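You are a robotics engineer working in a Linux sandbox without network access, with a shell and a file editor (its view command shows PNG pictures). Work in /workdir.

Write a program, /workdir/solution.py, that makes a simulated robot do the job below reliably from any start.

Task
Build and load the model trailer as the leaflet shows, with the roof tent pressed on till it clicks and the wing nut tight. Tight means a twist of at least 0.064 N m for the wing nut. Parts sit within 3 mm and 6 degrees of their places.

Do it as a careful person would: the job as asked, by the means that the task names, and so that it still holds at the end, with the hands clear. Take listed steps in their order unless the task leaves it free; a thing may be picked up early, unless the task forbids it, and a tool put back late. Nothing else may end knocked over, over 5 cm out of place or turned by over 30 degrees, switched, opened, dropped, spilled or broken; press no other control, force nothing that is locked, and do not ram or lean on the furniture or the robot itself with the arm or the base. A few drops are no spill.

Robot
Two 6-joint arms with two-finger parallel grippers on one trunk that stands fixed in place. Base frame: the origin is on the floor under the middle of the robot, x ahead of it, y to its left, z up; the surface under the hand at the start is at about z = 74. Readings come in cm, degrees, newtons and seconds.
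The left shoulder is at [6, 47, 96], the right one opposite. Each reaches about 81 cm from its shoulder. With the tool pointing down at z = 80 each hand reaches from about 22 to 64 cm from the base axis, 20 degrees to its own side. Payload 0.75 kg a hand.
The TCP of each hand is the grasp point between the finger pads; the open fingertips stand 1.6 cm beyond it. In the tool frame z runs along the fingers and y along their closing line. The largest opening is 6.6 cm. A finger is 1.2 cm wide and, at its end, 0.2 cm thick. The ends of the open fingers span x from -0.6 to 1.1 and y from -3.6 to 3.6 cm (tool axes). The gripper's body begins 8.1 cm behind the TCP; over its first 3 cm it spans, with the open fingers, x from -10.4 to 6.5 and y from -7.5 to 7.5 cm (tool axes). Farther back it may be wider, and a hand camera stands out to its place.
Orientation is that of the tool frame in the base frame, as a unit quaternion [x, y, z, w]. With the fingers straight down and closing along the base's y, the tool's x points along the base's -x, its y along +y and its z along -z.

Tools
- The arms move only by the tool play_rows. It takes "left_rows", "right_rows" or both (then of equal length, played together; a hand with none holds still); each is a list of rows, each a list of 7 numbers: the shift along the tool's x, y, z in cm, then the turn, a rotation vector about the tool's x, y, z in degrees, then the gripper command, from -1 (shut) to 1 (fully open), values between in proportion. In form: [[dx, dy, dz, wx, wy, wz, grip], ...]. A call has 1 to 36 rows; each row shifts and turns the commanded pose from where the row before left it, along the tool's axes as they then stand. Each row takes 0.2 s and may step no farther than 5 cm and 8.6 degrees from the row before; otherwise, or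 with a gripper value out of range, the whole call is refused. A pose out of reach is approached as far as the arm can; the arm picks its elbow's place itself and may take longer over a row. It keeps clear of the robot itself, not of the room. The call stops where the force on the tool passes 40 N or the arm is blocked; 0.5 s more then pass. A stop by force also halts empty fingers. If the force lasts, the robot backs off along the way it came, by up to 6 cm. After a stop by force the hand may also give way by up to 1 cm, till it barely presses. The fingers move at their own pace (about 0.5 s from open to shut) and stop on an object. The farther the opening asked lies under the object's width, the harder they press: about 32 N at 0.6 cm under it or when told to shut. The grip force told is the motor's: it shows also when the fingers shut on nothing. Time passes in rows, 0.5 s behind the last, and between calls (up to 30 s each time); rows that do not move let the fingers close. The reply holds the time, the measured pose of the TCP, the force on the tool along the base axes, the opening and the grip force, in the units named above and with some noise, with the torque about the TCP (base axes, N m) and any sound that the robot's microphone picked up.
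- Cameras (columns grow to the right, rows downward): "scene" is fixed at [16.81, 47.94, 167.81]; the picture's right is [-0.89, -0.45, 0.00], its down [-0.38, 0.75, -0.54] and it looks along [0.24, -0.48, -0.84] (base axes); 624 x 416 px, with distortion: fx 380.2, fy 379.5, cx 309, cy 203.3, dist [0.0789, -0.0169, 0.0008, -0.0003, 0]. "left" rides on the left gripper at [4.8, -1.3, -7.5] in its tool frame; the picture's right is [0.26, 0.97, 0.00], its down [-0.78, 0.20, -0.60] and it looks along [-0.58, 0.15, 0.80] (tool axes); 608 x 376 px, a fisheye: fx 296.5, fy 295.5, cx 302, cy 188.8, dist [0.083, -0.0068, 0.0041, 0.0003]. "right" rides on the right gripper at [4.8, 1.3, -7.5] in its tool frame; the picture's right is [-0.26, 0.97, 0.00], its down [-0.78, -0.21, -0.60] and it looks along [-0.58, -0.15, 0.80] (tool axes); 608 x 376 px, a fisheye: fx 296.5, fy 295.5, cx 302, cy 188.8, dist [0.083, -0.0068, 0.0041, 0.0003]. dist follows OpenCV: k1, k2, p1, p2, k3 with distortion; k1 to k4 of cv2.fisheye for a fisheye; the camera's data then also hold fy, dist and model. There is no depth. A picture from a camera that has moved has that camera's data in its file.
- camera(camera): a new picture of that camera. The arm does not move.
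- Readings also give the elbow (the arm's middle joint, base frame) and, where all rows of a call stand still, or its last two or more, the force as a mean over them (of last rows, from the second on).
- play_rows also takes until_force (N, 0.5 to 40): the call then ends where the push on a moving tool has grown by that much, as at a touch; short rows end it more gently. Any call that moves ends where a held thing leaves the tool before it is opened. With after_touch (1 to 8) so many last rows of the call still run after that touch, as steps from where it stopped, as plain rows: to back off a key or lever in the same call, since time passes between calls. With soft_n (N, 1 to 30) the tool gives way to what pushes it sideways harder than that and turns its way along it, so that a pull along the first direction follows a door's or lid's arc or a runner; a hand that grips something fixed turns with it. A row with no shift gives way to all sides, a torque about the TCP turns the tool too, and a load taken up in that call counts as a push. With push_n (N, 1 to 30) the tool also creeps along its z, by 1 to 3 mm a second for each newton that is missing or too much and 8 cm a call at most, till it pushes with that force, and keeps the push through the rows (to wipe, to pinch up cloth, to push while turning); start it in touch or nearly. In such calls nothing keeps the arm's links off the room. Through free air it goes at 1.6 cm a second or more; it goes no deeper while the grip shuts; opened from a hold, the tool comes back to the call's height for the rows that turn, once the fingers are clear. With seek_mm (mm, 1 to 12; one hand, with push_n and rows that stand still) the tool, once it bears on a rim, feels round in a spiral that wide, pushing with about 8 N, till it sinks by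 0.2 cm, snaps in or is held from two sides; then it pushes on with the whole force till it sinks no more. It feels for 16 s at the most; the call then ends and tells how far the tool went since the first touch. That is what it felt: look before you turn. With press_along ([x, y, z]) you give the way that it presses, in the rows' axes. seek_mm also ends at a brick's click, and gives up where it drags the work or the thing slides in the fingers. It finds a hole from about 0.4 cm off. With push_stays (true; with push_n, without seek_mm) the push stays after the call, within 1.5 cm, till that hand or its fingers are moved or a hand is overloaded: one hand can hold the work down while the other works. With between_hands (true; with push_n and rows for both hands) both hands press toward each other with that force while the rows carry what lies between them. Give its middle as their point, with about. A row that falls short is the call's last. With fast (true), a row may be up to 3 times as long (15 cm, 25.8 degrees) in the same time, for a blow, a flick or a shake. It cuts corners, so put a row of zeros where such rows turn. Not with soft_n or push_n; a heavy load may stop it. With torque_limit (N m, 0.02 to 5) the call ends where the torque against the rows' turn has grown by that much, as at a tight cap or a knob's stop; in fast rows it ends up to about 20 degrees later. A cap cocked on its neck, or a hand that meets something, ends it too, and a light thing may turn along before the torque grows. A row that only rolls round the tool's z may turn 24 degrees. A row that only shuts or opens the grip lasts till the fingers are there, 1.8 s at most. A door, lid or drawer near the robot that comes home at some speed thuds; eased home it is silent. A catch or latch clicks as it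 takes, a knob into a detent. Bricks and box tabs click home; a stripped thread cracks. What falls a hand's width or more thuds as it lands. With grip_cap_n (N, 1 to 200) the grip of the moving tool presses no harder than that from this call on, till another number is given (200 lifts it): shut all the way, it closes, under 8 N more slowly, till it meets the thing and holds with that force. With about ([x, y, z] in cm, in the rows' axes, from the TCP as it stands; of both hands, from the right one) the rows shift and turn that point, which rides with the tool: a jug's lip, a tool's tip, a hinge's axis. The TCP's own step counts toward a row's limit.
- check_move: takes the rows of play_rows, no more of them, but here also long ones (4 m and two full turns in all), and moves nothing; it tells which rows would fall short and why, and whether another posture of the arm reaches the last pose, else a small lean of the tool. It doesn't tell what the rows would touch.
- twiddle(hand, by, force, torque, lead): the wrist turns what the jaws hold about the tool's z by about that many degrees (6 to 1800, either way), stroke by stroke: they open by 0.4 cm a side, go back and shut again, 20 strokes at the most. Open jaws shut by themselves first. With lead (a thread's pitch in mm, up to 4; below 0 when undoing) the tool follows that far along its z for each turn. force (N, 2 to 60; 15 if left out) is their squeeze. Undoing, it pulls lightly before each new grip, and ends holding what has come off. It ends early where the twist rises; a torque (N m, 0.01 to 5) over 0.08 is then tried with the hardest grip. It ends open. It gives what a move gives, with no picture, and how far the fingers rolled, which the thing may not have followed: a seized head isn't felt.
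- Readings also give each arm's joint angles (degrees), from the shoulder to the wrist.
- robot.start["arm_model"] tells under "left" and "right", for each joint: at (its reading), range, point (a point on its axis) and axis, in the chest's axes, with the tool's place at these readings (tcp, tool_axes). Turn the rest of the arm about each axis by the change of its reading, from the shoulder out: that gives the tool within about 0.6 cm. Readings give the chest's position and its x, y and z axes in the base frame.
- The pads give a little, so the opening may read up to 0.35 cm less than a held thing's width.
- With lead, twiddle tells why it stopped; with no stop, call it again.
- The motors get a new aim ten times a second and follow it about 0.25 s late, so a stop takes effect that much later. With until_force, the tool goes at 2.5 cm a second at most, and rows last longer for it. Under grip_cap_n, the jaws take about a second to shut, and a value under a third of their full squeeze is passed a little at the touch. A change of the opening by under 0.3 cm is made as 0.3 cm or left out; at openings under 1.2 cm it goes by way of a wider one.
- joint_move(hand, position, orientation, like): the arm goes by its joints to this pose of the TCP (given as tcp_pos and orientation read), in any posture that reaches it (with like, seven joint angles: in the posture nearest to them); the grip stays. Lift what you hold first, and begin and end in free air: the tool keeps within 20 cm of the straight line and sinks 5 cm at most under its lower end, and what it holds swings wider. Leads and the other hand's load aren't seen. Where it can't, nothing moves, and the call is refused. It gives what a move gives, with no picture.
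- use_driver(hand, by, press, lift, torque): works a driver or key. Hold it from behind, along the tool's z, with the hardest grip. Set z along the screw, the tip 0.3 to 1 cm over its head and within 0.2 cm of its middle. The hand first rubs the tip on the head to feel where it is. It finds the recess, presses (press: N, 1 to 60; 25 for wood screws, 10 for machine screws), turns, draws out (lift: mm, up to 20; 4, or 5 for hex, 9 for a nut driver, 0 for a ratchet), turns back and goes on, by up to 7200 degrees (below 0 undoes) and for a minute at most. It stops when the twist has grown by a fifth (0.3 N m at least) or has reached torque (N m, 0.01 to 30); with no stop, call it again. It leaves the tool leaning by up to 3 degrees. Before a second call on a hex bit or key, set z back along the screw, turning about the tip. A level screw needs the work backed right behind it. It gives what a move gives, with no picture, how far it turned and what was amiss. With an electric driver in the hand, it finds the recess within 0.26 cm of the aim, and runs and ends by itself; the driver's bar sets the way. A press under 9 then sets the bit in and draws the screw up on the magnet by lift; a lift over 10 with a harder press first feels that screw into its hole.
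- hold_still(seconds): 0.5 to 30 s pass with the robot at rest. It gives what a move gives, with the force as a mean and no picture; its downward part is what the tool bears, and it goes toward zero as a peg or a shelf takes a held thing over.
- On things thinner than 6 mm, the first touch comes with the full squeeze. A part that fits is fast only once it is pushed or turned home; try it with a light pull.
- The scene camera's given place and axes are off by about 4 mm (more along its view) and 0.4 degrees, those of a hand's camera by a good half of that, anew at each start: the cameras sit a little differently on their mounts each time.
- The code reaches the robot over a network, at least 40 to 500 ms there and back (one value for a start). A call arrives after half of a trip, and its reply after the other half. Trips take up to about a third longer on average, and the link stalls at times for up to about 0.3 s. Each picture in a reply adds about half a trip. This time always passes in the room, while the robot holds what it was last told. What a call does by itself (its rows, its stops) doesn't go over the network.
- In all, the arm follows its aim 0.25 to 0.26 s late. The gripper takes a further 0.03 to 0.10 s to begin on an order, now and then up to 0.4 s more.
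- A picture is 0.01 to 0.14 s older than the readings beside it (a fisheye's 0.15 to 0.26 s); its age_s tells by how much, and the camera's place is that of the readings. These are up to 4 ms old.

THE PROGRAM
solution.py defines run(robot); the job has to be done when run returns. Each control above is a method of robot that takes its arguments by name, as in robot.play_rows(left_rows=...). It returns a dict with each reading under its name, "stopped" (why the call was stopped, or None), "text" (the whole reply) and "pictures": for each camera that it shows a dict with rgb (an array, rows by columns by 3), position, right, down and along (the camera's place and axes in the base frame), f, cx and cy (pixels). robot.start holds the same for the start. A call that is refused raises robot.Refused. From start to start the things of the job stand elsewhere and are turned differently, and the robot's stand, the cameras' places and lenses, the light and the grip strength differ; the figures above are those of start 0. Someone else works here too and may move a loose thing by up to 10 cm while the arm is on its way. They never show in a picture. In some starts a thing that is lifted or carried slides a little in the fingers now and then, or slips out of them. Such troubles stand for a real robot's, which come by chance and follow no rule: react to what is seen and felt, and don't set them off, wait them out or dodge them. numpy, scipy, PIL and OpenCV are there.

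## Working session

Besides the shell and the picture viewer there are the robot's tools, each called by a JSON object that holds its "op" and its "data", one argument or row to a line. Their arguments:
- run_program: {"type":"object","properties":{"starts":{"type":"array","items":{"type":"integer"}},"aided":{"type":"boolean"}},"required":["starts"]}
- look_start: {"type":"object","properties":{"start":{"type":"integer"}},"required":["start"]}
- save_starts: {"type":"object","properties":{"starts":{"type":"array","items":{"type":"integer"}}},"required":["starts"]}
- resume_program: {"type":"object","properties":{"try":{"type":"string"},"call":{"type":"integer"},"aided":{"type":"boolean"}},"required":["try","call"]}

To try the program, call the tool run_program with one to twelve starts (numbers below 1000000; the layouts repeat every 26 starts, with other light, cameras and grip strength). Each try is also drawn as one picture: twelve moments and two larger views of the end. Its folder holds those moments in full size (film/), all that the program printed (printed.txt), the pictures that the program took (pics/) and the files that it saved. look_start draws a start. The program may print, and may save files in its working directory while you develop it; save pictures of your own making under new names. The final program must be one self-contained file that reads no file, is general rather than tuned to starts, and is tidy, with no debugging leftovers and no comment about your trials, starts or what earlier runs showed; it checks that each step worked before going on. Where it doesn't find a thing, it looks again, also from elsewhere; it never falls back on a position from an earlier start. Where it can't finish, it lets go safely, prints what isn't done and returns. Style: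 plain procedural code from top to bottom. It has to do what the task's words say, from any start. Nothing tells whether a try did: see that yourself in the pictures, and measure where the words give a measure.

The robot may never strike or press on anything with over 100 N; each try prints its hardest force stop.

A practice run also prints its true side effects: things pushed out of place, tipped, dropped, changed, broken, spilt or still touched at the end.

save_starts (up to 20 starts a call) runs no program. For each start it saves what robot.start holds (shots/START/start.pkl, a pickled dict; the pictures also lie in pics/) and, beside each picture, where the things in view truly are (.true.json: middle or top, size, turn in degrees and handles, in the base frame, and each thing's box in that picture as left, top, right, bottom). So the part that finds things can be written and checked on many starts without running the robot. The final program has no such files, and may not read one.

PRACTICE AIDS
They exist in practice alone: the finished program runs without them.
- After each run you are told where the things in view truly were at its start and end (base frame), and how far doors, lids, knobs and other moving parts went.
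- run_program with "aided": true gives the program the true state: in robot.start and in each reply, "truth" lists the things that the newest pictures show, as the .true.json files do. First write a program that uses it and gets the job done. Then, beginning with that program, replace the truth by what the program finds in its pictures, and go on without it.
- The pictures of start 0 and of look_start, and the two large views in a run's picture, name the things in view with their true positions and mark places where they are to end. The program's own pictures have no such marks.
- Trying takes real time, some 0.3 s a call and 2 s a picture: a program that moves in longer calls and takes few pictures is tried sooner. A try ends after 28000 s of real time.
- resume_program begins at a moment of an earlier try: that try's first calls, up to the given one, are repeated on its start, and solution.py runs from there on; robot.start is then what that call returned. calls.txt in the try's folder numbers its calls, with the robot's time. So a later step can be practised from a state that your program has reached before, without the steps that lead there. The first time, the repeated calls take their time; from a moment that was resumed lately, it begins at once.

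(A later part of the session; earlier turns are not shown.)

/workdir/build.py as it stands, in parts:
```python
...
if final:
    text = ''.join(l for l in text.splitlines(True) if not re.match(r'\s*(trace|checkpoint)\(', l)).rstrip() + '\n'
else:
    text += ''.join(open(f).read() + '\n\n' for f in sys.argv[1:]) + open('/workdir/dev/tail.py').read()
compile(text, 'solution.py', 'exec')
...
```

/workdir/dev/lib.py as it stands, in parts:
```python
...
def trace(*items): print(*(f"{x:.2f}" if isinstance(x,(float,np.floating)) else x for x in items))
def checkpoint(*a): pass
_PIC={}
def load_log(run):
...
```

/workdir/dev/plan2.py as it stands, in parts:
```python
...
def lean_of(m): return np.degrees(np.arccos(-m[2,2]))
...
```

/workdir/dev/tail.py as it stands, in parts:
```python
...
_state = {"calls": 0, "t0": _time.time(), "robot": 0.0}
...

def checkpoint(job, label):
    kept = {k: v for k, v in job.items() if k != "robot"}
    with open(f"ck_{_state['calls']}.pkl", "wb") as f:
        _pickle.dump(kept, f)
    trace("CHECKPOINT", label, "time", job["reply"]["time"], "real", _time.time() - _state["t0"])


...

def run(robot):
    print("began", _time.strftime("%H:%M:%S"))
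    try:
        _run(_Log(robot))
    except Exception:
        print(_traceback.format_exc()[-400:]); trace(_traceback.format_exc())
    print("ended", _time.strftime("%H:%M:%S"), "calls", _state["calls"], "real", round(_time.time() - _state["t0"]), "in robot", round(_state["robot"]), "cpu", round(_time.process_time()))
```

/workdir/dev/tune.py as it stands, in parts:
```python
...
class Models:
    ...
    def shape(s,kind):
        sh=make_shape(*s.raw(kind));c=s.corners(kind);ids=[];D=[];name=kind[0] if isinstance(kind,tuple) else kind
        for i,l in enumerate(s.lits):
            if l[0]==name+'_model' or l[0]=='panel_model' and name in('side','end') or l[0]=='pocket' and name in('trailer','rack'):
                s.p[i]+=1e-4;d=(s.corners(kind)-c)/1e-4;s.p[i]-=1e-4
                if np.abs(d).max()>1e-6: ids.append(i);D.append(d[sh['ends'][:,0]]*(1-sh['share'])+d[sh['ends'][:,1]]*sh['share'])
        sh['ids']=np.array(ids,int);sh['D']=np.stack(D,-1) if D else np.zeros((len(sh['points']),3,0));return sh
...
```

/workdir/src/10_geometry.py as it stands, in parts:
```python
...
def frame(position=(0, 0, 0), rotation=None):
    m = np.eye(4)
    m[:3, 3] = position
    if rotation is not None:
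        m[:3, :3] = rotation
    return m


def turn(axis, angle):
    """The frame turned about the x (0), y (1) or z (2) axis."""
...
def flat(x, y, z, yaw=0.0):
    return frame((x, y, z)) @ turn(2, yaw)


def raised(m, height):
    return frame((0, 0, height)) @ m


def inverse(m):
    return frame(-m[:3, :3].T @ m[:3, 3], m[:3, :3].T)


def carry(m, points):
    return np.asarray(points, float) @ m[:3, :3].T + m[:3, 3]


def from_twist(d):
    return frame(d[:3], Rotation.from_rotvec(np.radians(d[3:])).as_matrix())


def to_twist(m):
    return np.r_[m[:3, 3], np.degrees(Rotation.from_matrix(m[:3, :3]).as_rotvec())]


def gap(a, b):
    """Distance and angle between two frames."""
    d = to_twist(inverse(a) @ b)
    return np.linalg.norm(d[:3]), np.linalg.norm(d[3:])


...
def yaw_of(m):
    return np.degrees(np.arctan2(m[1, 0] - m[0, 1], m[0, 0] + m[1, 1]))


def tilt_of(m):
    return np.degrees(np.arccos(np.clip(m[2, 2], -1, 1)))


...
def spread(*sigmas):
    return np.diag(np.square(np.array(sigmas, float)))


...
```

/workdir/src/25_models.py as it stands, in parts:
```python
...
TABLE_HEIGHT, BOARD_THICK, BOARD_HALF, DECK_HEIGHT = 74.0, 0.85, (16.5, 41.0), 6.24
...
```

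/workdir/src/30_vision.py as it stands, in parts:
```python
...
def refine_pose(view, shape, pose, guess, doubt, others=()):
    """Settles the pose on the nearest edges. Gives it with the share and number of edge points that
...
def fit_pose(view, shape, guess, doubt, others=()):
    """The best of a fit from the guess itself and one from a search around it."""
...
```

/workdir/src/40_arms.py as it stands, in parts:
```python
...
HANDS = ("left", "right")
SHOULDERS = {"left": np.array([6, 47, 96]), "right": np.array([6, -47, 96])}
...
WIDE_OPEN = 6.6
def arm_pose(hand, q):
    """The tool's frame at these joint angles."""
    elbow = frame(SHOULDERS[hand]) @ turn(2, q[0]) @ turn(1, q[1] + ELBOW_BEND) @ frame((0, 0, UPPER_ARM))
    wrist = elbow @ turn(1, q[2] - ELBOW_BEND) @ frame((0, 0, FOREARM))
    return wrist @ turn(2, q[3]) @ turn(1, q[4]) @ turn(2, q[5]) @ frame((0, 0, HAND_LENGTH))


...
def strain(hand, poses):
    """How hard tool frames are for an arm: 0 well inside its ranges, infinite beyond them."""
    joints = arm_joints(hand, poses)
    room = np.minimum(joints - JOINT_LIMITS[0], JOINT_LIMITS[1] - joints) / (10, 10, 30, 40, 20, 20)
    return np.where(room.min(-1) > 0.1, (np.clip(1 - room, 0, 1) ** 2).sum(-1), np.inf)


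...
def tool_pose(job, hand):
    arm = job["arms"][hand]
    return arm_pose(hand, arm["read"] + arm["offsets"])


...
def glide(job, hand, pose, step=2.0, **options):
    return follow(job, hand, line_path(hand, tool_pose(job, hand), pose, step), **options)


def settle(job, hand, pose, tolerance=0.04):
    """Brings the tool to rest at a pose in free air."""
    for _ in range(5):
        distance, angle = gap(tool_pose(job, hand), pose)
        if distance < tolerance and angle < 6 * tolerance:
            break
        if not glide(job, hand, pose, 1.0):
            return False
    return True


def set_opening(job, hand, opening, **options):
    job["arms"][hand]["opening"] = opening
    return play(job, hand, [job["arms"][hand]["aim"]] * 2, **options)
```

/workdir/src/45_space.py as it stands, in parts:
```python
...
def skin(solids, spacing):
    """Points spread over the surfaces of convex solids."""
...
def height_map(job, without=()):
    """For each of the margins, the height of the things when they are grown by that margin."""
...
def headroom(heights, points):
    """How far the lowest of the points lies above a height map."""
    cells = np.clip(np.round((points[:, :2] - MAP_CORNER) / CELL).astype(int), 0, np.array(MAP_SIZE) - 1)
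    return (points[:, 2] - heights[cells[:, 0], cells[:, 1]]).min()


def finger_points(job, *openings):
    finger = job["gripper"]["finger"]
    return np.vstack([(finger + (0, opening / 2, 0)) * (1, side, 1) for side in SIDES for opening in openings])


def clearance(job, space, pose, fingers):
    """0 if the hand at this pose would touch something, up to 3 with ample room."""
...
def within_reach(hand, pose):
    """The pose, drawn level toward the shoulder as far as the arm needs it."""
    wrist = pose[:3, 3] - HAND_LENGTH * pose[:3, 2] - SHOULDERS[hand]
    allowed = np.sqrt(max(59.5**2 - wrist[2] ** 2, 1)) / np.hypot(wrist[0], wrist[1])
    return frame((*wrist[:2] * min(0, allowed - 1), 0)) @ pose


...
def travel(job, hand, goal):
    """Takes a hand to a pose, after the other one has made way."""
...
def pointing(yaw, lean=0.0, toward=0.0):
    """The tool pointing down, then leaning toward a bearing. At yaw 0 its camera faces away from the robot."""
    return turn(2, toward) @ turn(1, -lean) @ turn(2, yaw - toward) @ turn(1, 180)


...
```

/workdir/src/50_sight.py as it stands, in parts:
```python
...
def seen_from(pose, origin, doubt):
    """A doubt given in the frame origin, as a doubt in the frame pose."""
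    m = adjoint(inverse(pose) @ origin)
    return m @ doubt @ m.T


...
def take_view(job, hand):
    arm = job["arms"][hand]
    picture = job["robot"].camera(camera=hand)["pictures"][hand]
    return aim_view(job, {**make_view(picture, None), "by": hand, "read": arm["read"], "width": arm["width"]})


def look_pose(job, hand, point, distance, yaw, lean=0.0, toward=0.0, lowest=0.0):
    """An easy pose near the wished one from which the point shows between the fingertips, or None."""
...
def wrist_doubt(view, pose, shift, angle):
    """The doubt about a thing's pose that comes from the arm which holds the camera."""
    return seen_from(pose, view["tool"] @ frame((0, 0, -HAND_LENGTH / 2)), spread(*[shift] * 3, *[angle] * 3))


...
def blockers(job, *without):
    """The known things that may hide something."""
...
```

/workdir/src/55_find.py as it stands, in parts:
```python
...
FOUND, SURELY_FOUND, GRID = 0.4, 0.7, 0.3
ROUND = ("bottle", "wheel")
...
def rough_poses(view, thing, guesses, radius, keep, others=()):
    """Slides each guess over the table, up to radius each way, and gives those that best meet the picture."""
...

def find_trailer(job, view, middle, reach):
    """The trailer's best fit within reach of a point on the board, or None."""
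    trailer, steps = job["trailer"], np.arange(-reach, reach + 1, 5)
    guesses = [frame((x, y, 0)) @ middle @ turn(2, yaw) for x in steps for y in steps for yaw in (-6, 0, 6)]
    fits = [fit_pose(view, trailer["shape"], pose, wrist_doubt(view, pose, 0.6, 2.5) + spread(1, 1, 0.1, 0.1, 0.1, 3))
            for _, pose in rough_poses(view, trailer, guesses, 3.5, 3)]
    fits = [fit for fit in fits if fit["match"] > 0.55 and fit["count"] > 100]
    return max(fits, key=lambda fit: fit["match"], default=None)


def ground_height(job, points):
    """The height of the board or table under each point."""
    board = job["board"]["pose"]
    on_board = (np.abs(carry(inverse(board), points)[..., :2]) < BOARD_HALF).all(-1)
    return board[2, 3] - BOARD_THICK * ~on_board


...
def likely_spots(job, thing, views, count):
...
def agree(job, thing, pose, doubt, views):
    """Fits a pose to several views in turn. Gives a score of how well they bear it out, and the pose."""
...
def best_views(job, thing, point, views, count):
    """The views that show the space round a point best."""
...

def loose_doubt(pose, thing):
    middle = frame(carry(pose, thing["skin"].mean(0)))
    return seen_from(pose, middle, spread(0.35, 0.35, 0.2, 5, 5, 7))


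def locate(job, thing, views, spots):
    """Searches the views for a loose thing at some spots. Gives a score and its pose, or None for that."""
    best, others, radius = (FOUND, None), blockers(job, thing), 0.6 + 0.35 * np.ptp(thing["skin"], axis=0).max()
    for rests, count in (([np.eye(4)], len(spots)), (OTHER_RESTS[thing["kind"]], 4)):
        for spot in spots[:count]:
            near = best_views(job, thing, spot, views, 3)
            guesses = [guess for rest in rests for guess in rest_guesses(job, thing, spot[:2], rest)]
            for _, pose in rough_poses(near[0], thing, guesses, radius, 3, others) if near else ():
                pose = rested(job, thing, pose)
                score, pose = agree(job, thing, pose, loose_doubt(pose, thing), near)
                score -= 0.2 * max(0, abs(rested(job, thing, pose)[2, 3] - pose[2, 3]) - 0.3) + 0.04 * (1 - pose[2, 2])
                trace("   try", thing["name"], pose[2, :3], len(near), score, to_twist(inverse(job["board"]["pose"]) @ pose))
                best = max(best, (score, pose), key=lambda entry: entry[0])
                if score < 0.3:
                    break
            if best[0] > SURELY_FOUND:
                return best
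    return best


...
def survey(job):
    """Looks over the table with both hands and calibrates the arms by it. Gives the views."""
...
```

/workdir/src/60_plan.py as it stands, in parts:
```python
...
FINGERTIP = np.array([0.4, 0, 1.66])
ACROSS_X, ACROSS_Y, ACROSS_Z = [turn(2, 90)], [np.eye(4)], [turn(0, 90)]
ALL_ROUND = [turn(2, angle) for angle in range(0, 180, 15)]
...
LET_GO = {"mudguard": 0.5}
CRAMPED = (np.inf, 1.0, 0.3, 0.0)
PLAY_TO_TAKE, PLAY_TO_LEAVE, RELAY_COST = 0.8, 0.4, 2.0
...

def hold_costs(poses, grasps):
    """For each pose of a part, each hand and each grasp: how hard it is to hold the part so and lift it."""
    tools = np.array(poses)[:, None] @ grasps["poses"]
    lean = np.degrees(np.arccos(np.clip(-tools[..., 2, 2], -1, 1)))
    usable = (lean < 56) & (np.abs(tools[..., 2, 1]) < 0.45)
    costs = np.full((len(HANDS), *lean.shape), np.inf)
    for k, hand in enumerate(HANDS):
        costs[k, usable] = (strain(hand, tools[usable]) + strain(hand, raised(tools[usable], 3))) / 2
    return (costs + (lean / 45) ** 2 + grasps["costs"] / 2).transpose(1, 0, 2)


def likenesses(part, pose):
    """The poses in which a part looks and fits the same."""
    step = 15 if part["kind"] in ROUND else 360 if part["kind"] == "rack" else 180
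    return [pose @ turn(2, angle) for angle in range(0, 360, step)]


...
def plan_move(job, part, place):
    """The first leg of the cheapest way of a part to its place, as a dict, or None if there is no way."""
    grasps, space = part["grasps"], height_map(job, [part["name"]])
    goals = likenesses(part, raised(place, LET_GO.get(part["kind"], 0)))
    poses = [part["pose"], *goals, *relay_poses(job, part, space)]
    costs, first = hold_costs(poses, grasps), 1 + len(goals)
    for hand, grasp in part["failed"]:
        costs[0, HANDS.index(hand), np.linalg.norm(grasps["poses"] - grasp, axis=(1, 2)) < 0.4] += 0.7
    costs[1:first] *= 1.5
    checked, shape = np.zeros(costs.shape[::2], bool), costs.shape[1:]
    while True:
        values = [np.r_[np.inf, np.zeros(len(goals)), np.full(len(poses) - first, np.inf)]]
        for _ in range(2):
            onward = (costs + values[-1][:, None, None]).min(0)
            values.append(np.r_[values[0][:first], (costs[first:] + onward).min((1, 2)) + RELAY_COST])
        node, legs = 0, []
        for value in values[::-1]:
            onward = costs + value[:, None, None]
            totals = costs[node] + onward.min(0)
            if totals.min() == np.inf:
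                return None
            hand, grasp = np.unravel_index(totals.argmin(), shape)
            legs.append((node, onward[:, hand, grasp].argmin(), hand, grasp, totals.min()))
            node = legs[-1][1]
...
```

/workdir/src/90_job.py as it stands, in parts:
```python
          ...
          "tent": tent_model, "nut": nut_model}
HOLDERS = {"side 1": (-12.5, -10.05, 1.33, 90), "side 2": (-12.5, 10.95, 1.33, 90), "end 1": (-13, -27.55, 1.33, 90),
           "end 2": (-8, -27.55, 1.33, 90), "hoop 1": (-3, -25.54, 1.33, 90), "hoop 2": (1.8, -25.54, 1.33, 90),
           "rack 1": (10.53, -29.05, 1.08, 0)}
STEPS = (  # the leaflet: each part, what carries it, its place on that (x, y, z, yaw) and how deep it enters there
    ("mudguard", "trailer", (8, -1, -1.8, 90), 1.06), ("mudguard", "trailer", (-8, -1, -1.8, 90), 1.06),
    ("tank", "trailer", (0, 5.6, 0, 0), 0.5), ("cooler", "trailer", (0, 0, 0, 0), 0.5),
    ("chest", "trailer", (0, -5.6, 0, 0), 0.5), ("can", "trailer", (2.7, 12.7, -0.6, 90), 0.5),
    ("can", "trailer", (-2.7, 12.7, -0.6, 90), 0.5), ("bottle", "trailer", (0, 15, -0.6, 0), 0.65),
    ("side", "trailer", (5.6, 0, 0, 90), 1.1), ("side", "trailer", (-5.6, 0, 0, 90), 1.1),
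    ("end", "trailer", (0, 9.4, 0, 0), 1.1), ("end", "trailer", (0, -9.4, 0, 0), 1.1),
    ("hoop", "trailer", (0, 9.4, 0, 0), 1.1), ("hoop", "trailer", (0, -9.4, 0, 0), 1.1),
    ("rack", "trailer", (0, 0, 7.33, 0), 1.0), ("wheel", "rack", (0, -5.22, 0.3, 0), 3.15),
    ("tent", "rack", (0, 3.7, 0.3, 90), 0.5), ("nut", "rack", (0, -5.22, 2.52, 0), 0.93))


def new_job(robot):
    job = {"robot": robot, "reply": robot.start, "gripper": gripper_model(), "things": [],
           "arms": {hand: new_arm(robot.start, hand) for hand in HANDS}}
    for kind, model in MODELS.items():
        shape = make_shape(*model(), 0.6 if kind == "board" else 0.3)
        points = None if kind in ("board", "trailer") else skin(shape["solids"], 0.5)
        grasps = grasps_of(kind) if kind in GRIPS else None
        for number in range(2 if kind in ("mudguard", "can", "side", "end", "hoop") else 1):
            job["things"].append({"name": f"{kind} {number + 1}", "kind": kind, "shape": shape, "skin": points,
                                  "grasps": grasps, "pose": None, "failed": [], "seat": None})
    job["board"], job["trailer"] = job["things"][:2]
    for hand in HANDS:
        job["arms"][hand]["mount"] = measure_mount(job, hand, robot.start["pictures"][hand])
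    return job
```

```bash
cd /workdir; python3 - <<'E'
p='src/20_shapes.py';s=open(p).read()
s=s.rstrip()+'''


def joined(members):
    """One shape out of several, each given with its pose."""
    whole = {"planes": [planes @ inverse(pose) for shape, pose in members for planes in shape["planes"]],
             "solids": [carry(pose, solid) for shape, pose in members for solid in shape["solids"]]}
    for key in ("points", "middles"):
        whole[key] = np.concatenate([carry(pose, shape[key]) for shape, pose in members])
    for key in ("steps", "normals"):
        whole[key] = np.concatenate([shape[key] @ pose[:3, :3].T for shape, pose in members])
    for key in ("sharp", "radii"):
        whole[key] = np.concatenate([shape[key] for shape, _ in members])
    return whole
'''
open(p,'w').write(s)

p='src/40_arms.py';s=open(p).read()
a=s.index('def settle(');b=s.index('def set_opening(')
s=s[:a]+'''def settle(job, hand, pose, tolerance=0.08, tries=3):
    """Brings the tool to rest at a pose in free air."""
    for _ in range(tries):
        distance, angle = gap(tool_pose(job, hand), pose)
        if distance < tolerance and angle < 7 * tolerance:
            break
        if not glide(job, hand, pose, 1.0):
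            return False
    return True


'''+s[b:]
open(p,'w').write(s)

p='src/55_find.py';s=open(p).read()
a=s.index('def loose_doubt(');b=s.index('def locate(')
s=s[:a]+'''def doubt_about(thing, pose, shift, angle):
    """The doubt about a thing that rests somewhere, given for shifts along the table and turns on it."""
    middle = frame(carry(pose, thing["skin"].mean(0)))
    return spinless(thing, seen_from(pose, middle, spread(shift, shift, 0.6 * shift, 0.7 * angle, 0.7 * angle, angle)))


def spinless(thing, doubt):
    """The doubt, less any turn of a round thing about its own axis."""
    keep = np.diag([1, 1, 1, 1, 1, 0.01 if thing["kind"] in ROUND else 1])
    return keep @ doubt @ keep


'''+s[b:]
s=s.replace("loose_doubt(pose, thing)","doubt_about(thing, pose, 0.35, 7)")
a=s.index('def find_trailer(');b=s.index('def ground_height(')
s=s[:a]+'''def on_trailer(job):
    return [thing for thing in job["things"] if thing["seat"] is not None]


def move_trailer(job, pose):
    for thing in on_trailer(job):
        thing["pose"] = pose @ thing["seat"]


def find_trailer(job, view, middle, reach):
    """The best fit of the trailer and its load within reach of a pose on the board, or None."""
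    whole = {"kind": "trailer", "shape": joined([(thing["shape"], thing["seat"]) for thing in on_trailer(job)])}
    steps, others = np.arange(-reach, reach + 1, 5), blockers(job, job["board"], *on_trailer(job))
    guesses = [frame((x, y, 0)) @ middle @ turn(2, yaw) for x in steps for y in steps for yaw in (-6, 0, 6)]
    fits = [fit_pose(view, whole["shape"], pose, wrist_doubt(view, pose, 0.6, 2.5) + spread(1, 1, 0.1, 0.1, 0.1, 3), others)
            for _, pose in rough_poses(view, whole, guesses, 3.5, 3, others)]
    fits = [fit for fit in fits if fit["match"] > 0.55 and fit["count"] > 100]
    return max(fits, key=lambda fit: fit["match"], default=None)


'''+s[b:]
s=s.rstrip()+'''


HOLDERS = {"side 1": (-12.5, -10.05, 1.33, 90), "side 2": (-12.5, 10.95, 1.33, 90), "end 1": (-13, -27.55, 1.33, 90),
           "end 2": (-8, -27.55, 1.33, 90), "hoop 1": (-3, -25.54, 1.33, 90), "hoop 2": (1.8, -25.54, 1.33, 90),
           "rack 1": (10.53, -29.05, 1.08, 0)}
SEARCH_ORDER = ("tank", "chest", "can", "bottle", "mudguard", "wheel", "cooler", "tent", "side", "end", "hoop", "rack", "nut")


def find_parts(job, views):
    """Checks that the holders hold their parts, and searches the views for all other parts."""
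    held = [thing for thing in job["things"] if thing["name"] in HOLDERS]
    for part in held:
        part["pose"] = job["board"]["pose"] @ flat(*HOLDERS[part["name"]])
    for part in held:
        near = best_views(job, part, carry(part["pose"], part["skin"].mean(0)), views, 3)
        poses = [part["pose"] @ turn(2, yaw) for yaw in (0, 180)[:1 + (part["kind"] == "rack")]]
        fits = [agree(job, part, pose, doubt_about(part, pose, 0.15, 1.2), near) for pose in poses]
        score, pose = max(fits, key=lambda fit: fit[0])
        trace("holder", part["name"], score, to_twist(inverse(poses[0]) @ pose))
        part["pose"] = pose if score > FOUND else None
    for kind in SEARCH_ORDER:
        for part in job["things"]:
            if part["kind"] == kind and part["pose"] is None:
                score, part["pose"] = locate(job, part, views, likely_spots(job, part, views, 8 if kind == "nut" else 3))
                trace("found", part["name"], score, part["pose"] is not None and to_twist(part["pose"]))
'''
open(p,'w').write(s)

p='src/60_plan.py';s=open(p).read()
s=s.replace('''def hold_costs(poses, grasps):''','''def hold_costs(poses, part):''').replace('''    tools = np.array(poses)[:, None] @ grasps["poses"]
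''','''    poses, grasps = np.array(poses), part["grasps"]
    tools = poses[:, None] @ grasps["poses"]
''').replace('''    usable = (lean < 56) & (np.abs(tools[..., 2, 1]) < 0.45)
''','''    bottoms = (poses[:, 2, :3] @ part["skin"].T).min(1) + poses[:, 2, 3]
    usable = (lean < 56) & (np.abs(tools[..., 2, 1]) < 0.45)
    usable &= (tools[..., 2, :3] @ HAND_CORNERS.T).min(2) + tools[..., 2, 3] > bottoms[:, None] + 0.1
''').replace("hold_costs(poses, grasps), 1","hold_costs(poses, part), 1")
s=s.replace("ACROSS_X, ACROSS_Y, ACROSS_Z =","HAND_CORNERS = np.array([(-0.1, 0, 1.66), (0.92, 0, 1.66), (6.9, 0, -6.3), (-10.8, 0, -9.1)])\nACROSS_X, ACROSS_Y, ACROSS_Z =",1)
a=s.index('        node, legs = 0, []');
s=s[:a]+'''        node, legs, unchecked = 0, [], set()
        for value in values[::-1]:
            onward = costs + value[:, None, None]
            totals = costs[node] + onward.min(0)
            ranked = [(node, onward[:, hand, grasp].argmin(), hand, grasp, totals[hand, grasp])
                      for hand, grasp in zip(*np.unravel_index(np.argsort(totals, axis=None)[:40], totals.shape))
                      if totals[hand, grasp] < np.inf]
            if not ranked:
                return None
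            legs.append(ranked[0])
            if not checked[ranked[0][:2], ranked[0][3]].all():
                unchecked |= {(end, grasp) for *ends, _, grasp, _ in ranked for end in ends if not checked[end, grasp]}
            node = ranked[0][1]
            if node < first:
                break
        if not unchecked:
            _, node, hand, grasp, cost = legs[0]
            return {"hand": HANDS[hand], "grasp": grasps["poses"][grasp], "width": grasps["widths"][grasp],
                    "goal": poses[node], "last": node < first, "cost": cost}
        for node, grasp in unchecked:
            opening = grasps["widths"][grasp] + (PLAY_TO_LEAVE if 0 < node < first else PLAY_TO_TAKE)
            fingers = finger_points(job, min(WIDE_OPEN, opening))
            costs[node, :, grasp] += CRAMPED[clearance(job, space, poses[node] @ grasps["poses"][grasp], fingers)]
            checked[node, grasp] = True
'''
s=s.replace("checked, shape = np.zeros(costs.shape[::2], bool), costs.shape[1:]","checked = np.zeros(costs.shape[::2], bool)")
s=s.replace('step = 15 if part["kind"] in ROUND else','step = 15 if part["kind"] in (*ROUND, "nut") else')
open(p,'w').write(s)

p='src/90_job.py';s=open(p).read()
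a=s.index('HOLDERS = ');b=s.index('STEPS = ')
s=s[:a]+s[b:]
s=s.replace('''points = None if kind in ("board", "trailer") else skin(shape["solids"], 0.5)''','''points = None if kind == "board" else skin(shape["solids"], 0.5)''')
s=s.replace('''job["things"][:2]
''','''job["things"][:2]
    job["trailer"]["seat"] = np.eye(4)
''')
open(p,'w').write(s)
E
cat > src/70_hands.py <<'E'
# ---------------------------------------------------------------------------------------------
# Handling: looking closely, taking a part, and putting it down.
# ---------------------------------------------------------------------------------------------
SEEN = 0.5


def named(job, kind):
    return [thing for thing in job["things"] if thing["kind"] == kind]


def look(job, hand):
    """A new view from a hand; what it holds is taken to be where it was in the fingers."""
    view, arm = take_view(job, hand), job["arms"][hand]
    if arm["load"]:
        arm["load"]["pose"] = view["tool"] @ arm["hold"]
    return view


def sight(job, view, part, shift, angle):
    """Refits a resting part near where it is believed to be. False if the picture doesn't show it there."""
    doubt = doubt_about(part, part["pose"], shift, angle) + wrist_doubt(view, part["pose"], 0.06, 0.15)
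    fit = fit_pose(view, part["shape"], part["pose"], doubt, blockers(job, part))
    trace("   sight", part["name"], fit["match"], fit["count"], to_twist(inverse(part["pose"]) @ fit["pose"]))
    shown(view, part["shape"], fit, "sight " + part["name"])
    if fit["match"] < (FOUND if part["kind"] == "nut" else SEEN) or fit["count"] < 15:
        return False
    part["pose"] = fit["pose"]
    return True


def sight_load(job, view):
    """Refits a held part, which may have slid in the fingers. False if the picture doesn't show it."""
    arm = job["arms"][view["by"]]
    part, pose, pads = arm["load"], view["tool"] @ arm["hold"], view["tool"] @ frame(FINGERTIP)
    fits = []
    for slide in (0.15, 0.5):
        doubt = spinless(part, seen_from(pose, pads, spread(slide, 0.06, slide, 1.2, 16 * slide, 1.2)))
        fits.append(fit_pose(view, part["shape"], pose, doubt, blockers(job, part)))
    fit = fits[1] if fits[1]["match"] > fits[0]["match"] + 0.06 else fits[0]
    trace("   load", part["name"], fit["match"], fit["count"], to_twist(inverse(pads) @ fit["pose"] @ inverse(pose) @ pads))
    shown(view, part["shape"], fit, "load " + part["name"])
    if fit["match"] < FOUND or fit["count"] < 10:
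        return False
    part["pose"], arm["hold"] = fit["pose"], inverse(view["tool"]) @ fit["pose"]
    return True


def sight_trailer(job, view, carrier, shift):
    """Refits the trailer with all that is on it, then by the carrier alone: the things that take the next part."""
    trailer, load = job["trailer"], on_trailer(job)
    pose = flat(*trailer["pose"][:2, 3], job["board"]["pose"][2, 3] + DECK_HEIGHT, yaw_of(trailer["pose"]))
    doubt = wrist_doubt(view, pose, 0.15, 0.35) + spread(shift, shift, 0.05, 0.1, 0.1, 4 * shift)
    whole = joined([(thing["shape"], thing["seat"]) for thing in load])
    fit = fit_pose(view, whole, pose, doubt, blockers(job, *load))
    trace("   trailer", fit["match"], fit["count"], to_twist(inverse(trailer["pose"]) @ fit["pose"]))
    shown(view, whole, fit, "trailer")
    if fit["match"] < SEEN or fit["count"] < 40:
        return False
    move_trailer(job, fit["pose"])
    if len(load) > 1:
        members = named(job, carrier)
        part = joined([(thing["shape"], thing["seat"]) for thing in members])
        doubt = 4 * fit["doubt"] + spread(0.05, 0.05, 0.03, 0.1, 0.1, 0.2)
        fine = refine_pose(view, part, fit["pose"], fit["pose"], doubt, blockers(job, *members))
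        trace("    carrier", fine["match"], fine["count"], to_twist(inverse(fit["pose"]) @ fine["pose"]))
        if fine["match"] > SEEN:
            move_trailer(job, fine["pose"])
    return True


def nearer_hand(point):
    return min(HANDS, key=lambda hand: np.linalg.norm(point - SHOULDERS[hand]))


def views_round(job, hand, point, distance):
    """Views down onto a point from several sides."""
    outward = np.degrees(np.arctan2(*(point - SHOULDERS[hand])[1::-1]))
    job["arms"][hand]["opening"] = 0 if job["arms"][hand]["load"] else WIDE_OPEN
    for yaw in outward + np.array([-110, -20, 110]):
        pose = look_pose(job, hand, point, distance, yaw, 25, yaw + 180)
        if pose is not None and travel(job, hand, pose):
            yield look(job, hand)


def search(job, part):
    """Looks for a part round where it was last, then all over the table. False if it isn't found."""
    last, part["pose"], views = part["pose"], None, []
    board = job["board"]["pose"]
    points = [] if last is None else [carry(last, part["skin"].mean(0))]
    points += list(carry(board, [(-10, 32, 0), (12, 32, 0), (-8, 8, 0), (-8, -14, 0), (-6, -38, 0), (12, -20, 0)]))
    for point in points:
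        point[2] = board[2, 3]
        fresh = list(views_round(job, nearer_hand(point), point, 28))
        views += fresh
        score, pose = locate(job, part, views, likely_spots(job, part, fresh, 8 if part["kind"] == "nut" else 3))
        trace("search", part["name"], point, score, pose is not None and to_twist(pose))
        if score > (FOUND if part["kind"] == "nut" else SEEN):
            part["pose"] = pose
            return True
    return False


def backed(pose, distance):
    return pose @ frame((0, 0, -distance))


def backed_clear(job, space, pose, distance):
    """The pose, backed off at least so far, and farther till the wide open hand is well clear."""
    fingers = finger_points(job, WIDE_OPEN, WIDE_OPEN / 2)
    while distance < 16 and clearance(job, space, backed(pose, distance), fingers) < 3:
        distance += 1
    return backed(pose, distance)


def roomy_opening(job, space, pose, width, least):
    """An opening for a thing of this width that leaves the most room both inside and outside the fingers."""
    for play, level in ((2.0, 3), (1.4, 3), (1.2, 2), (0.9, 2), (0.7, 1)):
        opening = min(WIDE_OPEN, width + play)
        if play > least and clearance(job, space, pose, finger_points(job, opening)) >= level:
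            return opening
    return min(WIDE_OPEN, width + least)


def withdraw(job, hand, distance=7):
    """Draws the open fingers back from a thing, then opens them wide."""
    pose = tool_pose(job, hand)
    glide(job, hand, backed(pose, 2.5), 0.8)
    glide(job, hand, backed_clear(job, height_map(job), pose, distance))
    set_opening(job, hand, WIDE_OPEN)


def close_on(job, hand, pose, width):
    """Goes in to a pose and shuts the fingers. False unless they then hold something of this width."""
    arm = job["arms"][hand]
    glide(job, hand, backed(pose, 0.6), 0.7)
    if gap(tool_pose(job, hand), backed(pose, 0.6))[0] < 0.7 and settle(job, hand, pose, 0.13):
        trace("   in", to_twist(inverse(pose) @ tool_pose(job, hand)))
        opening = arm["opening"]
        if gap(tool_pose(job, hand), pose)[0] < 0.45 and set_opening(job, hand, 0) and -0.4 < arm["width"] - width < 0.25:
            trace("   shut", arm["width"], width, job["reply"][hand + "_grip_force"])
            return True
        set_opening(job, hand, opening)
    trace("   GRASP FAILED", arm["width"], width, to_twist(inverse(pose) @ tool_pose(job, hand)))
    withdraw(job, hand)
    return False


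def take(job, part, move):
    """Goes to a part, looks at it and grips it. False if that didn't work; the part's pose is then what is known."""
    hand, grasp, planned = move["hand"], move["grasp"], part["pose"]
    arm, space = job["arms"][hand], height_map(job, [part["name"]])
    arm["opening"] = WIDE_OPEN
    travel(job, hand, backed_clear(job, height_map(job), planned @ grasp, 7))
    if not sight(job, look(job, hand), part, 0.35, 4):
        search(job, part)
        return False
    if np.dot(gap(planned, part["pose"]), (1, 0.1)) > 1.6:
        return False
    pose = part["pose"] @ grasp
    set_opening(job, hand, roomy_opening(job, space, pose, move["width"], PLAY_TO_TAKE - 0.1))
    inside = carry(inverse(grasp), part["skin"])
    inside = inside[(np.abs(inside[:, 0] - FINGERTIP[0]) < 1.5) & (np.abs(inside[:, 1]) < move["width"] / 2 + 0.3)]
    glide(job, hand, backed(pose, FINGERTIP[2] - inside[:, 2].min() + 0.9), 1.5)
    if not sight(job, look(job, hand), part, 0.08, 1):
        withdraw(job, hand)
        if not sight(job, look(job, hand), part, 0.35, 4):
            search(job, part)
        part["failed"].append((hand, grasp))
        return False
    if not close_on(job, hand, part["pose"] @ grasp, move["width"]):
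        part["failed"].append((hand, grasp))
        return False
    slid = to_twist(inverse(tool_pose(job, hand)) @ part["pose"] @ grasp) * (1, 0, 1, 0, 1, 0)
    arm["load"], arm["hold"], part["failed"], part["seat"] = part, from_twist(slid) @ inverse(grasp), [], None
    arm["held"] = arm["width"]
    return True


def holding(job, hand):
    """Whether the hand still has its part. If not, the hand is opened."""
    arm = job["arms"][hand]
    if arm["load"] and ("left the tool" in (job["reply"]["stopped"] or "") or arm["width"] < arm["held"] - 0.3):
        trace("   LOST", arm["load"]["name"], arm["width"], tool_pose(job, hand)[:3, 3])
        arm["load"]["pose"], arm["load"] = tool_pose(job, hand) @ arm["hold"], None
        set_opening(job, hand, arm["held"] + PLAY_TO_TAKE)
    return arm["load"] is not None


def carrying_pose(job, hand, pose, height=0.0):
    """The tool's pose that brings the held part to a pose, or so high over it."""
    tool = raised(pose, height) @ inverse(job["arms"][hand]["hold"])
    return within_reach(hand, tool) if strain(hand, tool) == np.inf else tool


def carry_to(job, hand, pose, height):
    """Lifts the held part straight up and takes it over a pose. False if it is lost on the way."""
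    glide(job, hand, raised(tool_pose(job, hand), 1.8), 0.6, free=False)
    for _ in range(3):
        if not holding(job, hand) or travel(job, hand, carrying_pose(job, hand, pose, height)):
            break
    return holding(job, hand)


def let_go(job, hand, play):
    arm = job["arms"][hand]
    part, pose = arm["load"], tool_pose(job, hand)
    opening = roomy_opening(job, height_map(job, [part["name"]]), pose, arm["width"], play)
    part["pose"], arm["load"] = pose @ arm["hold"], None
    set_opening(job, hand, min(opening, arm["width"] + 1.4))
    withdraw(job, hand)


def set_down(job, hand, pose):
    """Puts the held part down on the board. False if it is lost on the way."""
    part = job["arms"][hand]["load"]
    if not carry_to(job, hand, pose, 2.0):
        return False
    sight_load(job, look(job, hand))
    glide(job, hand, carrying_pose(job, hand, pose, 0.7), 0.7)
    glide(job, hand, carrying_pose(job, hand, pose, -0.15), 0.3, free=False)
    if not holding(job, hand):
        return False
    trace("   down", to_twist(inverse(pose) @ tool_pose(job, hand) @ job["arms"][hand]["hold"]))
    let_go(job, hand, PLAY_TO_TAKE)
    part["pose"] = pose
    return True


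def misses(part, pose, place):
    """How far a part's foot lies from its place: the most sideways, and the least and most upward."""
    foot = part["skin"][part["skin"][:, 2] < 0.3] * ((0, 0, 1) if part["kind"] == "nut" else 1)
    miss = carry(inverse(place) @ pose, foot) - foot
    return np.linalg.norm(miss[:, :2], axis=1).max(), miss[:, 2].min(), miss[:, 2].max()


def line_up(job, hand, seat, carrier, heights):
    """Brings the held part down over its seat by stages, looking at each. False if the trailer or the part isn't seen."""
    part, trailer = job["arms"][hand]["load"], job["trailer"]
    for stage, height in enumerate(heights):
        if stage:
            settle(job, hand, carrying_pose(job, hand, trailer["pose"] @ seat, height), 0.1, 2)
        view = look(job, hand)
        if not (holding(job, hand) and sight_load(job, view) and sight_trailer(job, view, carrier, 0.1 if stage else 0.4)):
            return False
        trace("  over", height, np.array(misses(part, part["pose"], trailer["pose"] @ seat)), to_twist(inverse(trailer["pose"] @ seat) @ part["pose"]))
    return True


def clear_height(job, part, pose):
    """How high over a pose a part is clear of everything near it."""
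    return -headroom(height_map(job, [part["name"]])[1], carry(pose, part["skin"])) + 0.15


def insert(job, hand, seat, carrier, depth):
    """Takes the held part to its seat on the trailer and lowers it in. False if it didn't go in."""
    arm, trailer = job["arms"][hand], job["trailer"]
    part, left = arm["load"], LET_GO.get(arm["load"]["kind"], 0)
    clear = max(depth + 0.45, clear_height(job, part, trailer["pose"] @ seat))
    if not carry_to(job, hand, trailer["pose"] @ seat, clear + 1.5):
        return False
    heights = [clear + 1.5, clear] + [depth + 0.45] * int(clear > depth + 1.2)
    for nudge in ((0, 0), (0, 0), (0.15, 0), (-0.15, 0), (0, 0.15), (0, -0.15)):
        if not line_up(job, hand, seat, carrier, heights):
            return False
        heights = [depth + 0.45]
        aim = trailer["pose"] @ seat @ frame((*nudge, 0))
        settle(job, hand, carrying_pose(job, hand, aim, depth + 0.35), 0.08)
        trace("  ready", to_twist(inverse(aim) @ tool_pose(job, hand) @ arm["hold"]))
        if part["kind"] in ("wheel", "nut"):
            if feel_in(job, hand, aim, depth):
                return True
        else:
            glide(job, hand, carrying_pose(job, hand, aim, left - 0.1), 0.35, free=False)
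            trace("  lowered", to_twist(inverse(aim) @ tool_pose(job, hand) @ arm["hold"]), job["reply"][hand + "_wrist_force"])
            if not line_up(job, hand, seat, carrier, [0]):
                return False
            aside, _, high = misses(part, part["pose"], trailer["pose"] @ seat)
            if aside < 0.35 and high < max(left + 0.25, depth - 0.4, 0.3):
                return True
        glide(job, hand, carrying_pose(job, hand, aim, depth + 0.55), 0.5, free=False)
    return False


def feel_in(job, hand, aim, depth):
    """Lowers the held part onto the stud, feeling round for its hole. False if it doesn't go on."""
    arm = job["arms"][hand]
    glide(job, hand, carrying_pose(job, hand, aim, depth - 0.6), 0.3, free=False)
    height = carry(inverse(aim) @ tool_pose(job, hand) @ arm["hold"], (0, 0, 0))[2]
    trace("  on stud", to_twist(inverse(aim) @ tool_pose(job, hand) @ arm["hold"]), job["reply"][hand + "_wrist_force"])
    if height > depth - 0.35:
        down = -tool_pose(job, hand)[2, :3]
        play(job, hand, [arm["aim"]] * 2, push_n=8, seek_mm=4, press_along=[float(v) for v in down])
        trace("  seek", job["reply"]["text"][:400], to_twist(inverse(aim) @ tool_pose(job, hand) @ arm["hold"]))
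        arm["aim"] = arm_pose(hand, arm["read"])
    here = tool_pose(job, hand)
    height = carry(inverse(aim) @ here @ arm["hold"], (0, 0, 0))[2]
    if arm["load"]["kind"] == "nut":
        return True
    if height > depth - 0.35:
        return False
    glide(job, hand, raised(here, -height), 0.4, free=False)
    trace("  wheel down", to_twist(inverse(aim) @ tool_pose(job, hand) @ arm["hold"]), job["reply"][hand + "_wrist_force"])
    return True
E
cat > src/80_steps.py <<'E'
# ---------------------------------------------------------------------------------------------
# The steps of the job.
# ---------------------------------------------------------------------------------------------
BRACKET, BRACKET_WIDTH = (-8.2, 3.3, -2.05), 1.36


def reach_cost(job, stand, steps):
    """How hard the places of some steps are to reach with the trailer at a stand."""
    total = 0
    for kind, _, place, _ in steps:
        costs = hold_costs([stand @ flat(*place)], named(job, kind)[0])[0]
        total += min(9, costs.min() if kind in ("can", "bottle") else costs[1].min())
    return total


def best_stand(job, home, steps):
    """The free pose near its first one in which the trailer is easiest to work on."""
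    space, points = height_map(job, [thing["name"] for thing in on_trailer(job)])[2], job["trailer"]["skin"]
    options = [(x, y, yaw) for x in (0, -3, -4.3, -5.2) for y in (0, -1, -2) for yaw in (5, 0, -10, -20)]
    stands = [(frame((x, y, 0)) @ home @ turn(2, yaw), 0.02 * abs(yaw) + 0.5 * (np.hypot(x, y) > 4.8) + 0.8 * any((x, y, yaw)))
              for x, y, yaw in options]
    stands = [(stand, cost) for stand, cost in stands if headroom(space, carry(raised(stand, 0.8), points)) > 0]
    return min(stands, key=lambda entry: entry[1] + reach_cost(job, entry[0], steps), default=(home,))[0]


def draw_trailer(job, stand):
    """Slides the trailer to a stand by its near mudguard bracket."""
    hand, trailer = "right", job["trailer"]
    grasps = np.array([frame(BRACKET) @ pointing(yaw, lean, 0) @ frame((0, 0, 0.7) - FINGERTIP)
                       for yaw in (0, 180) for lean in range(0, 40, 5)])
    for _ in range(4):
        distance, angle = gap(trailer["pose"], stand)
        trace("draw", distance, angle, to_twist(inverse(stand) @ trailer["pose"]))
        if distance < 0.9 and angle < 4:
            return
        costs = strain(hand, trailer["pose"] @ grasps) + strain(hand, stand @ grasps) + 3 * (1 + grasps[:, 2, 2])
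        grasp = grasps[costs.argmin()]
        job["arms"][hand]["opening"] = WIDE_OPEN
        travel(job, hand, backed(trailer["pose"] @ grasp, 9))
        if not sight_trailer(job, look(job, hand), "trailer", 0.4):
            continue
        set_opening(job, hand, BRACKET_WIDTH + 0.9)
        glide(job, hand, backed(trailer["pose"] @ grasp, 3.2), 1.5)
        if not sight_trailer(job, look(job, hand), "trailer", 0.1) or not close_on(job, hand, trailer["pose"] @ grasp, BRACKET_WIDTH):
            continue
        hold = inverse(tool_pose(job, hand)) @ trailer["pose"]
        glide(job, hand, stand @ inverse(hold), 0.7, free=False)
        trace("  drawn", to_twist(inverse(stand) @ tool_pose(job, hand) @ hold), job["arms"][hand]["width"], job["reply"][hand + "_wrist_force"])
        move_trailer(job, tool_pose(job, hand) @ hold)
        glide(job, hand, tool_pose(job, hand), free=False)
        set_opening(job, hand, BRACKET_WIDTH + 0.8)
        withdraw(job, hand, 10)
        view = look(job, hand)
        if not sight_trailer(job, view, "trailer", 0.8):
            fit = find_trailer(job, view, trailer["pose"], 0)
            move_trailer(job, fit["pose"] if fit else trailer["pose"])


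def seated(job, hand, part, seat, carrier):
    """Looks whether a part that the hand has just left sits at its seat, and notes it if so."""
    view, trailer = look(job, hand), job["trailer"]
    if not sight_trailer(job, view, carrier, 0.2):
        return False
    part["pose"] = trailer["pose"] @ seat
    if not sight(job, view, part, 0.15, 2):
        return False
    aside, low, high = misses(part, part["pose"], trailer["pose"] @ seat)
    trace("  seated?", aside, low, high, to_twist(inverse(trailer["pose"] @ seat) @ part["pose"]))
    if aside > 0.3 or high > 0.3:
        return False
    part["seat"] = seat
    return True


def fit_part(job, kind, carrier, place, depth):
    """Brings a part of this kind to its place. False if that can't be done."""
    trailer = job["trailer"]
    loose = [part for part in named(job, kind) if part["seat"] is None]
    part = min(loose, key=lambda part: np.inf if part["pose"] is None else gap(part["pose"], trailer["pose"] @ flat(*place))[0])
    for _ in range(8):
        if part["pose"] is None and not search(job, part):
            return False
        move = plan_move(job, part, trailer["pose"] @ flat(*place))
        if move is None:
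            trace("NO PLAN", part["name"])
            return False
        hand, seat = move["hand"], raised(inverse(trailer["pose"]) @ move["goal"], -LET_GO.get(kind, 0))
        trace("MOVE", part["name"], hand, move["last"], move["cost"], move["width"], "lean", 180 - tilt_of(part["pose"] @ move["grasp"]), 180 - tilt_of(move["goal"] @ move["grasp"]), move["grasp"][:3, 3], move["goal"][:3, 3], job["reply"]["time"])
        if not take(job, part, move):
            continue
        if not move["last"]:
            if not set_down(job, hand, move["goal"]):
                search(job, part)
            continue
        done = insert(job, hand, seat, carrier, depth)
        if not holding(job, hand):
            search(job, part)
            continue
        if kind == "nut":
            return True
        if kind == "tent" and done:
            play(job, hand, [job["arms"][hand]["aim"]] * 10, push_n=25, press_along=[float(v) for v in -tool_pose(job, hand)[2, :3]])
            trace("  pressed", job["reply"]["text"][:600], to_twist(inverse(trailer["pose"] @ seat) @ tool_pose(job, hand) @ job["arms"][hand]["hold"]))
            job["arms"][hand]["aim"] = arm_pose(hand, job["arms"][hand]["read"])
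        if not done:
            trace("INSERT FAILED")
            return False
        let_go(job, hand, PLAY_TO_LEAVE)
        if seated(job, hand, part, seat, carrier):
            return True
    return False
E
python3 - <<'E'
p='/workdir/src/90_job.py';s=open(p).read()
a=s.index('    ("rack", "trailer"');b=s.index('def new_job')
s=s[:a]+'''    ("rack", "hoop", (0, 0, 7.33, 0), 1.0), ("wheel", "rack", (0, -5.22, 7.63, 0), 3.15),
    ("tent", "rack", (0, 3.7, 7.63, 90), 0.5), ("nut", "rack", (0, -5.22, 9.85, 0), 0.93))


'''+s[b:]
s=s.replace("its place on that (x, y, z, yaw)","its place on the trailer (x, y, z, yaw)")
s=s.rstrip()+'''


def run(robot):
    job = new_job(robot)
    find_parts(job, survey(job))
    job["home"] = job["trailer"]["pose"]
    build(job, 0)


def build(job, first):
    for number, step in enumerate(STEPS):
        if number < first:
            continue
        checkpoint(job, number)
        if number == 0:
            job["stand"] = best_stand(job, job["home"], STEPS[1:])
            easy = reach_cost(job, job["stand"], STEPS[:1]) < 1.2
            draw_trailer(job, job["stand"] if easy else best_stand(job, job["home"], STEPS[:1]))
        if number == 1:
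            draw_trailer(job, job["stand"])
        if not fit_part(job, *step):
            print("Not done:", step[0], number)
            return
    checkpoint(job, len(STEPS))
'''
open(p,'w').write(s)
p='/workdir/dev/tail.py';s=open(p).read()
s=s.replace('''def checkpoint(job, label):
    kept = {k: v for k, v in job.items() if k != "robot"}
    with open(f"ck_{_state['calls']}.pkl", "wb") as f:
        _pickle.dump(kept, f)
''','''def shown(view, shape, fit, label):
    with open("fits.pkl", "ab") as f:
        _pickle.dump({"call": _state["calls"], "label": label, "by": view["by"], "camera": view["camera"], "tool": view["tool"], "width": view["width"],
                      "pose": fit["pose"], "match": fit["match"], "count": fit["count"],
                      "things": {t["name"]: (t["pose"], t["seat"]) for t in _state["job"]["things"]}}, f)


_new_job = new_job


def new_job(robot):
    _state["job"] = _new_job(robot)
    return _state["job"]


def checkpoint(job, label):
    kept = {k: v for k, v in job.items() if k not in ("robot", "gripper", "things", "board", "trailer", "reply")}
    kept["arms"] = {h: {**a, "load": a["load"] and a["load"]["name"]} for h, a in job["arms"].items()}
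    kept["poses"] = {t["name"]: (t["pose"], t["seat"]) for t in job["things"]}
    kept["label"] = label
    with open(f"ck_{_state['calls']}.pkl", "wb") as f:
        _pickle.dump(kept, f)
''')
open(p,'w').write(s)
p='/workdir/build.py';s=open(p).read()
s=s.replace("(trace|checkpoint)","(trace|checkpoint|shown)");open(p,'w').write(s)
p='/workdir/dev/lib.py';s=open(p).read()
s=s.replace("def checkpoint(*a): pass","def checkpoint(*a): pass\ndef shown(*a): pass");open(p,'w').write(s)
E
cat > dev/plan4.py <<'E'
from plan2 import *
for s in eval(sys.argv[1]):
    job=load(s);t0=time.time();home=job['trailer']['pose']
    st=best_stand(job,home,STEPS[1:]);c=reach_cost(job,st,STEPS[:1]);f=st if c<1.2 else best_stand(job,home,STEPS[:1])
    print(s,job['board']['pose'][:2,3].round(),to_twist(inverse(home)@st)[[0,1,5]],f'{c:.1f}',to_twist(inverse(home)@f)[[0,1,5]],f'{time.time()-t0:.0f}s')
    out=[]
    for n,(kind,base,pl,depth) in enumerate(STEPS):
        move_trailer(job,st if n else f);place=job['trailer']['pose']@flat(*pl)
        part=min([t for t in named(job,kind) if t['seat'] is None],key=lambda t:np.linalg.norm(t['pose'][:3,3]-place[:3,3]))
        r=kind[:4]
        for k in range(4):
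            m=plan_move(job,part,place)
            if m is None: r+=' NONE';break
            r+=f" {m['hand'][0].upper()}{lean_of(part['pose']@m['grasp']):.0f}>{lean_of(m['goal']@m['grasp']):.0f}"
            if m['last']: r+=f"({m['cost']:.1f})";break
            part['pose']=m['goal']
        part['seat']=flat(*pl);out.append(r)
    print('   ',f'{time.time()-t0:.0f}s',' | '.join(out),flush=True)
E
cd dev; (python3 plan4.py "[5,20,25]" > /tmp/o2 2>&1 &) ; python3 plan4.py "[1,7,16]"; sleep 20; cat /tmp/o2
```

```text
1 [46. -1.] [-4.31 -1.98  5.  ] 0.3 [-4.31 -1.98  5.  ] 2s
    20s mudg NONE | mudg L19>25(1.8) | tank L26>30(2.1) | cool L33>35(2.7) | ches NONE | can NONE | can L4>5(0.0) | bott L4>5(0.3) | side R15>15(0.4) | side R10>10(0.9) | end R10>10(2.0) | end R1>0(0.3) | hoop R20>20(0.7) | hoop R0>0(0.0) | rack R0>0(0.6) | whee L44>45(4.0) | tent R10>10(0.6) | nut L21>15 R10>10(0.7)
7 [ 46. -12.] [-4.29 -2.03  0.  ] 0.0 [-4.29 -2.03  0.  ] 1s
    11s mudg L1>5 R0>0(1.3) | mudg L0>0 R0>0(1.3) | tank L24>30 R10>10(0.3) | cool L10>10 R5>5(0.5) | ches L21>20 R20>20(1.6) | can L0>0 R10>10(0.2) | can L29>30(1.2) | bott R25>25(1.1) | side R0>0(0.0) | side R0>0(0.0) | end R5>5(1.4) | end R1>0(0.3) | hoop R0>0(0.0) | hoop R0>0(0.0) | rack R0>0(0.6) | whee L4>5 R10>10(0.1) | tent R1>0(0.0) | nut L5>5 R0>0(0.6)
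16 [51. -6.] [-4.31 -1.97  5.  ] 0.9 [-4.31 -1.97  5.  ] 1s
    25s mudg NONE | mudg L1>5 R20>20(3.1) | tank NONE | cool NONE | ches L21>20 L5>5 R15>15(1.2) | can L33>35(1.7) | can L20>20(0.8) | bott L25>25(1.8) | side R20>20(0.8) | side R5>5(0.6) | end R10>10(2.0) | end R1>0(0.3) | hoop R20>20(0.6) | hoop R0>0(0.0) | rack R0>0(0.6) | whee L2>10 R30>30(2.6) | tent R14>15(0.7) | nut L15>15 R10>10(0.7)
5 [56. -2.] [-5.21 -1.97  0.  ] 9.0 [ -4.31  -0.98 -20.  ] 3s
    17s mudg NONE | mudg L45>45(6.1) | tank NONE | cool NONE | ches NONE | can L35>35(2.3) | can L26>25(1.0) | bott L40>40(2.3) | side R30>30(3.0) | side R15>15(1.5) | end NONE | end R5>5(0.3) | hoop R30>30(2.3) | hoop R5>5(0.1) | rack R10>10(0.9) | whee NONE | tent R36>35(2.3) | nut L14>15 R15>15(1.0)
20 [51. -2.] [-5.17 -2.08  5.  ] 0.8 [-5.17 -2.08  5.  ] 2s
    13s mudg NONE | mudg L29>35(2.7) | tank L24>35 L35>35(2.3) | cool L40>55(6.5) | ches NONE | can L24>25(0.8) | can L9>10(0.2) | bott L15>15(0.9) | side R15>15(1.0) | side R5>5(1.3) | end R20>20(2.2) | end R0>0(0.3) | hoop R15>15(1.0) | hoop R0>0(0.0) | rack R0>0(0.6) | whee NONE | tent R20>20(0.9) | nut L35>35 R35>35(2.1)
25 [46. -2.] [-4.27 -2.06  5.  ] 0.3 [-4.27 -2.06  5.  ] 1s
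    25s mudg L1>0 R25>25(3.2) | mudg L30>30(2.2) | tank L24>25(1.4) | cool L20>20 L40>40(3.2) | ches L11>10 R15>15(1.3) | can L15>15(0.3) | can L4>5(0.0) | bott L41>50(4.0) | side R15>15(0.3) | side R5>5(1.0) | end R10>10(2.0) | end R1>0(0.3) | hoop R20>20(0.6) | hoop R0>0(0.0) | rack R0>0(0.6) | whee L6>5 R40>40(2.9) | tent R9>10(0.5) | nut L20>20 R10>10(0.9)
```

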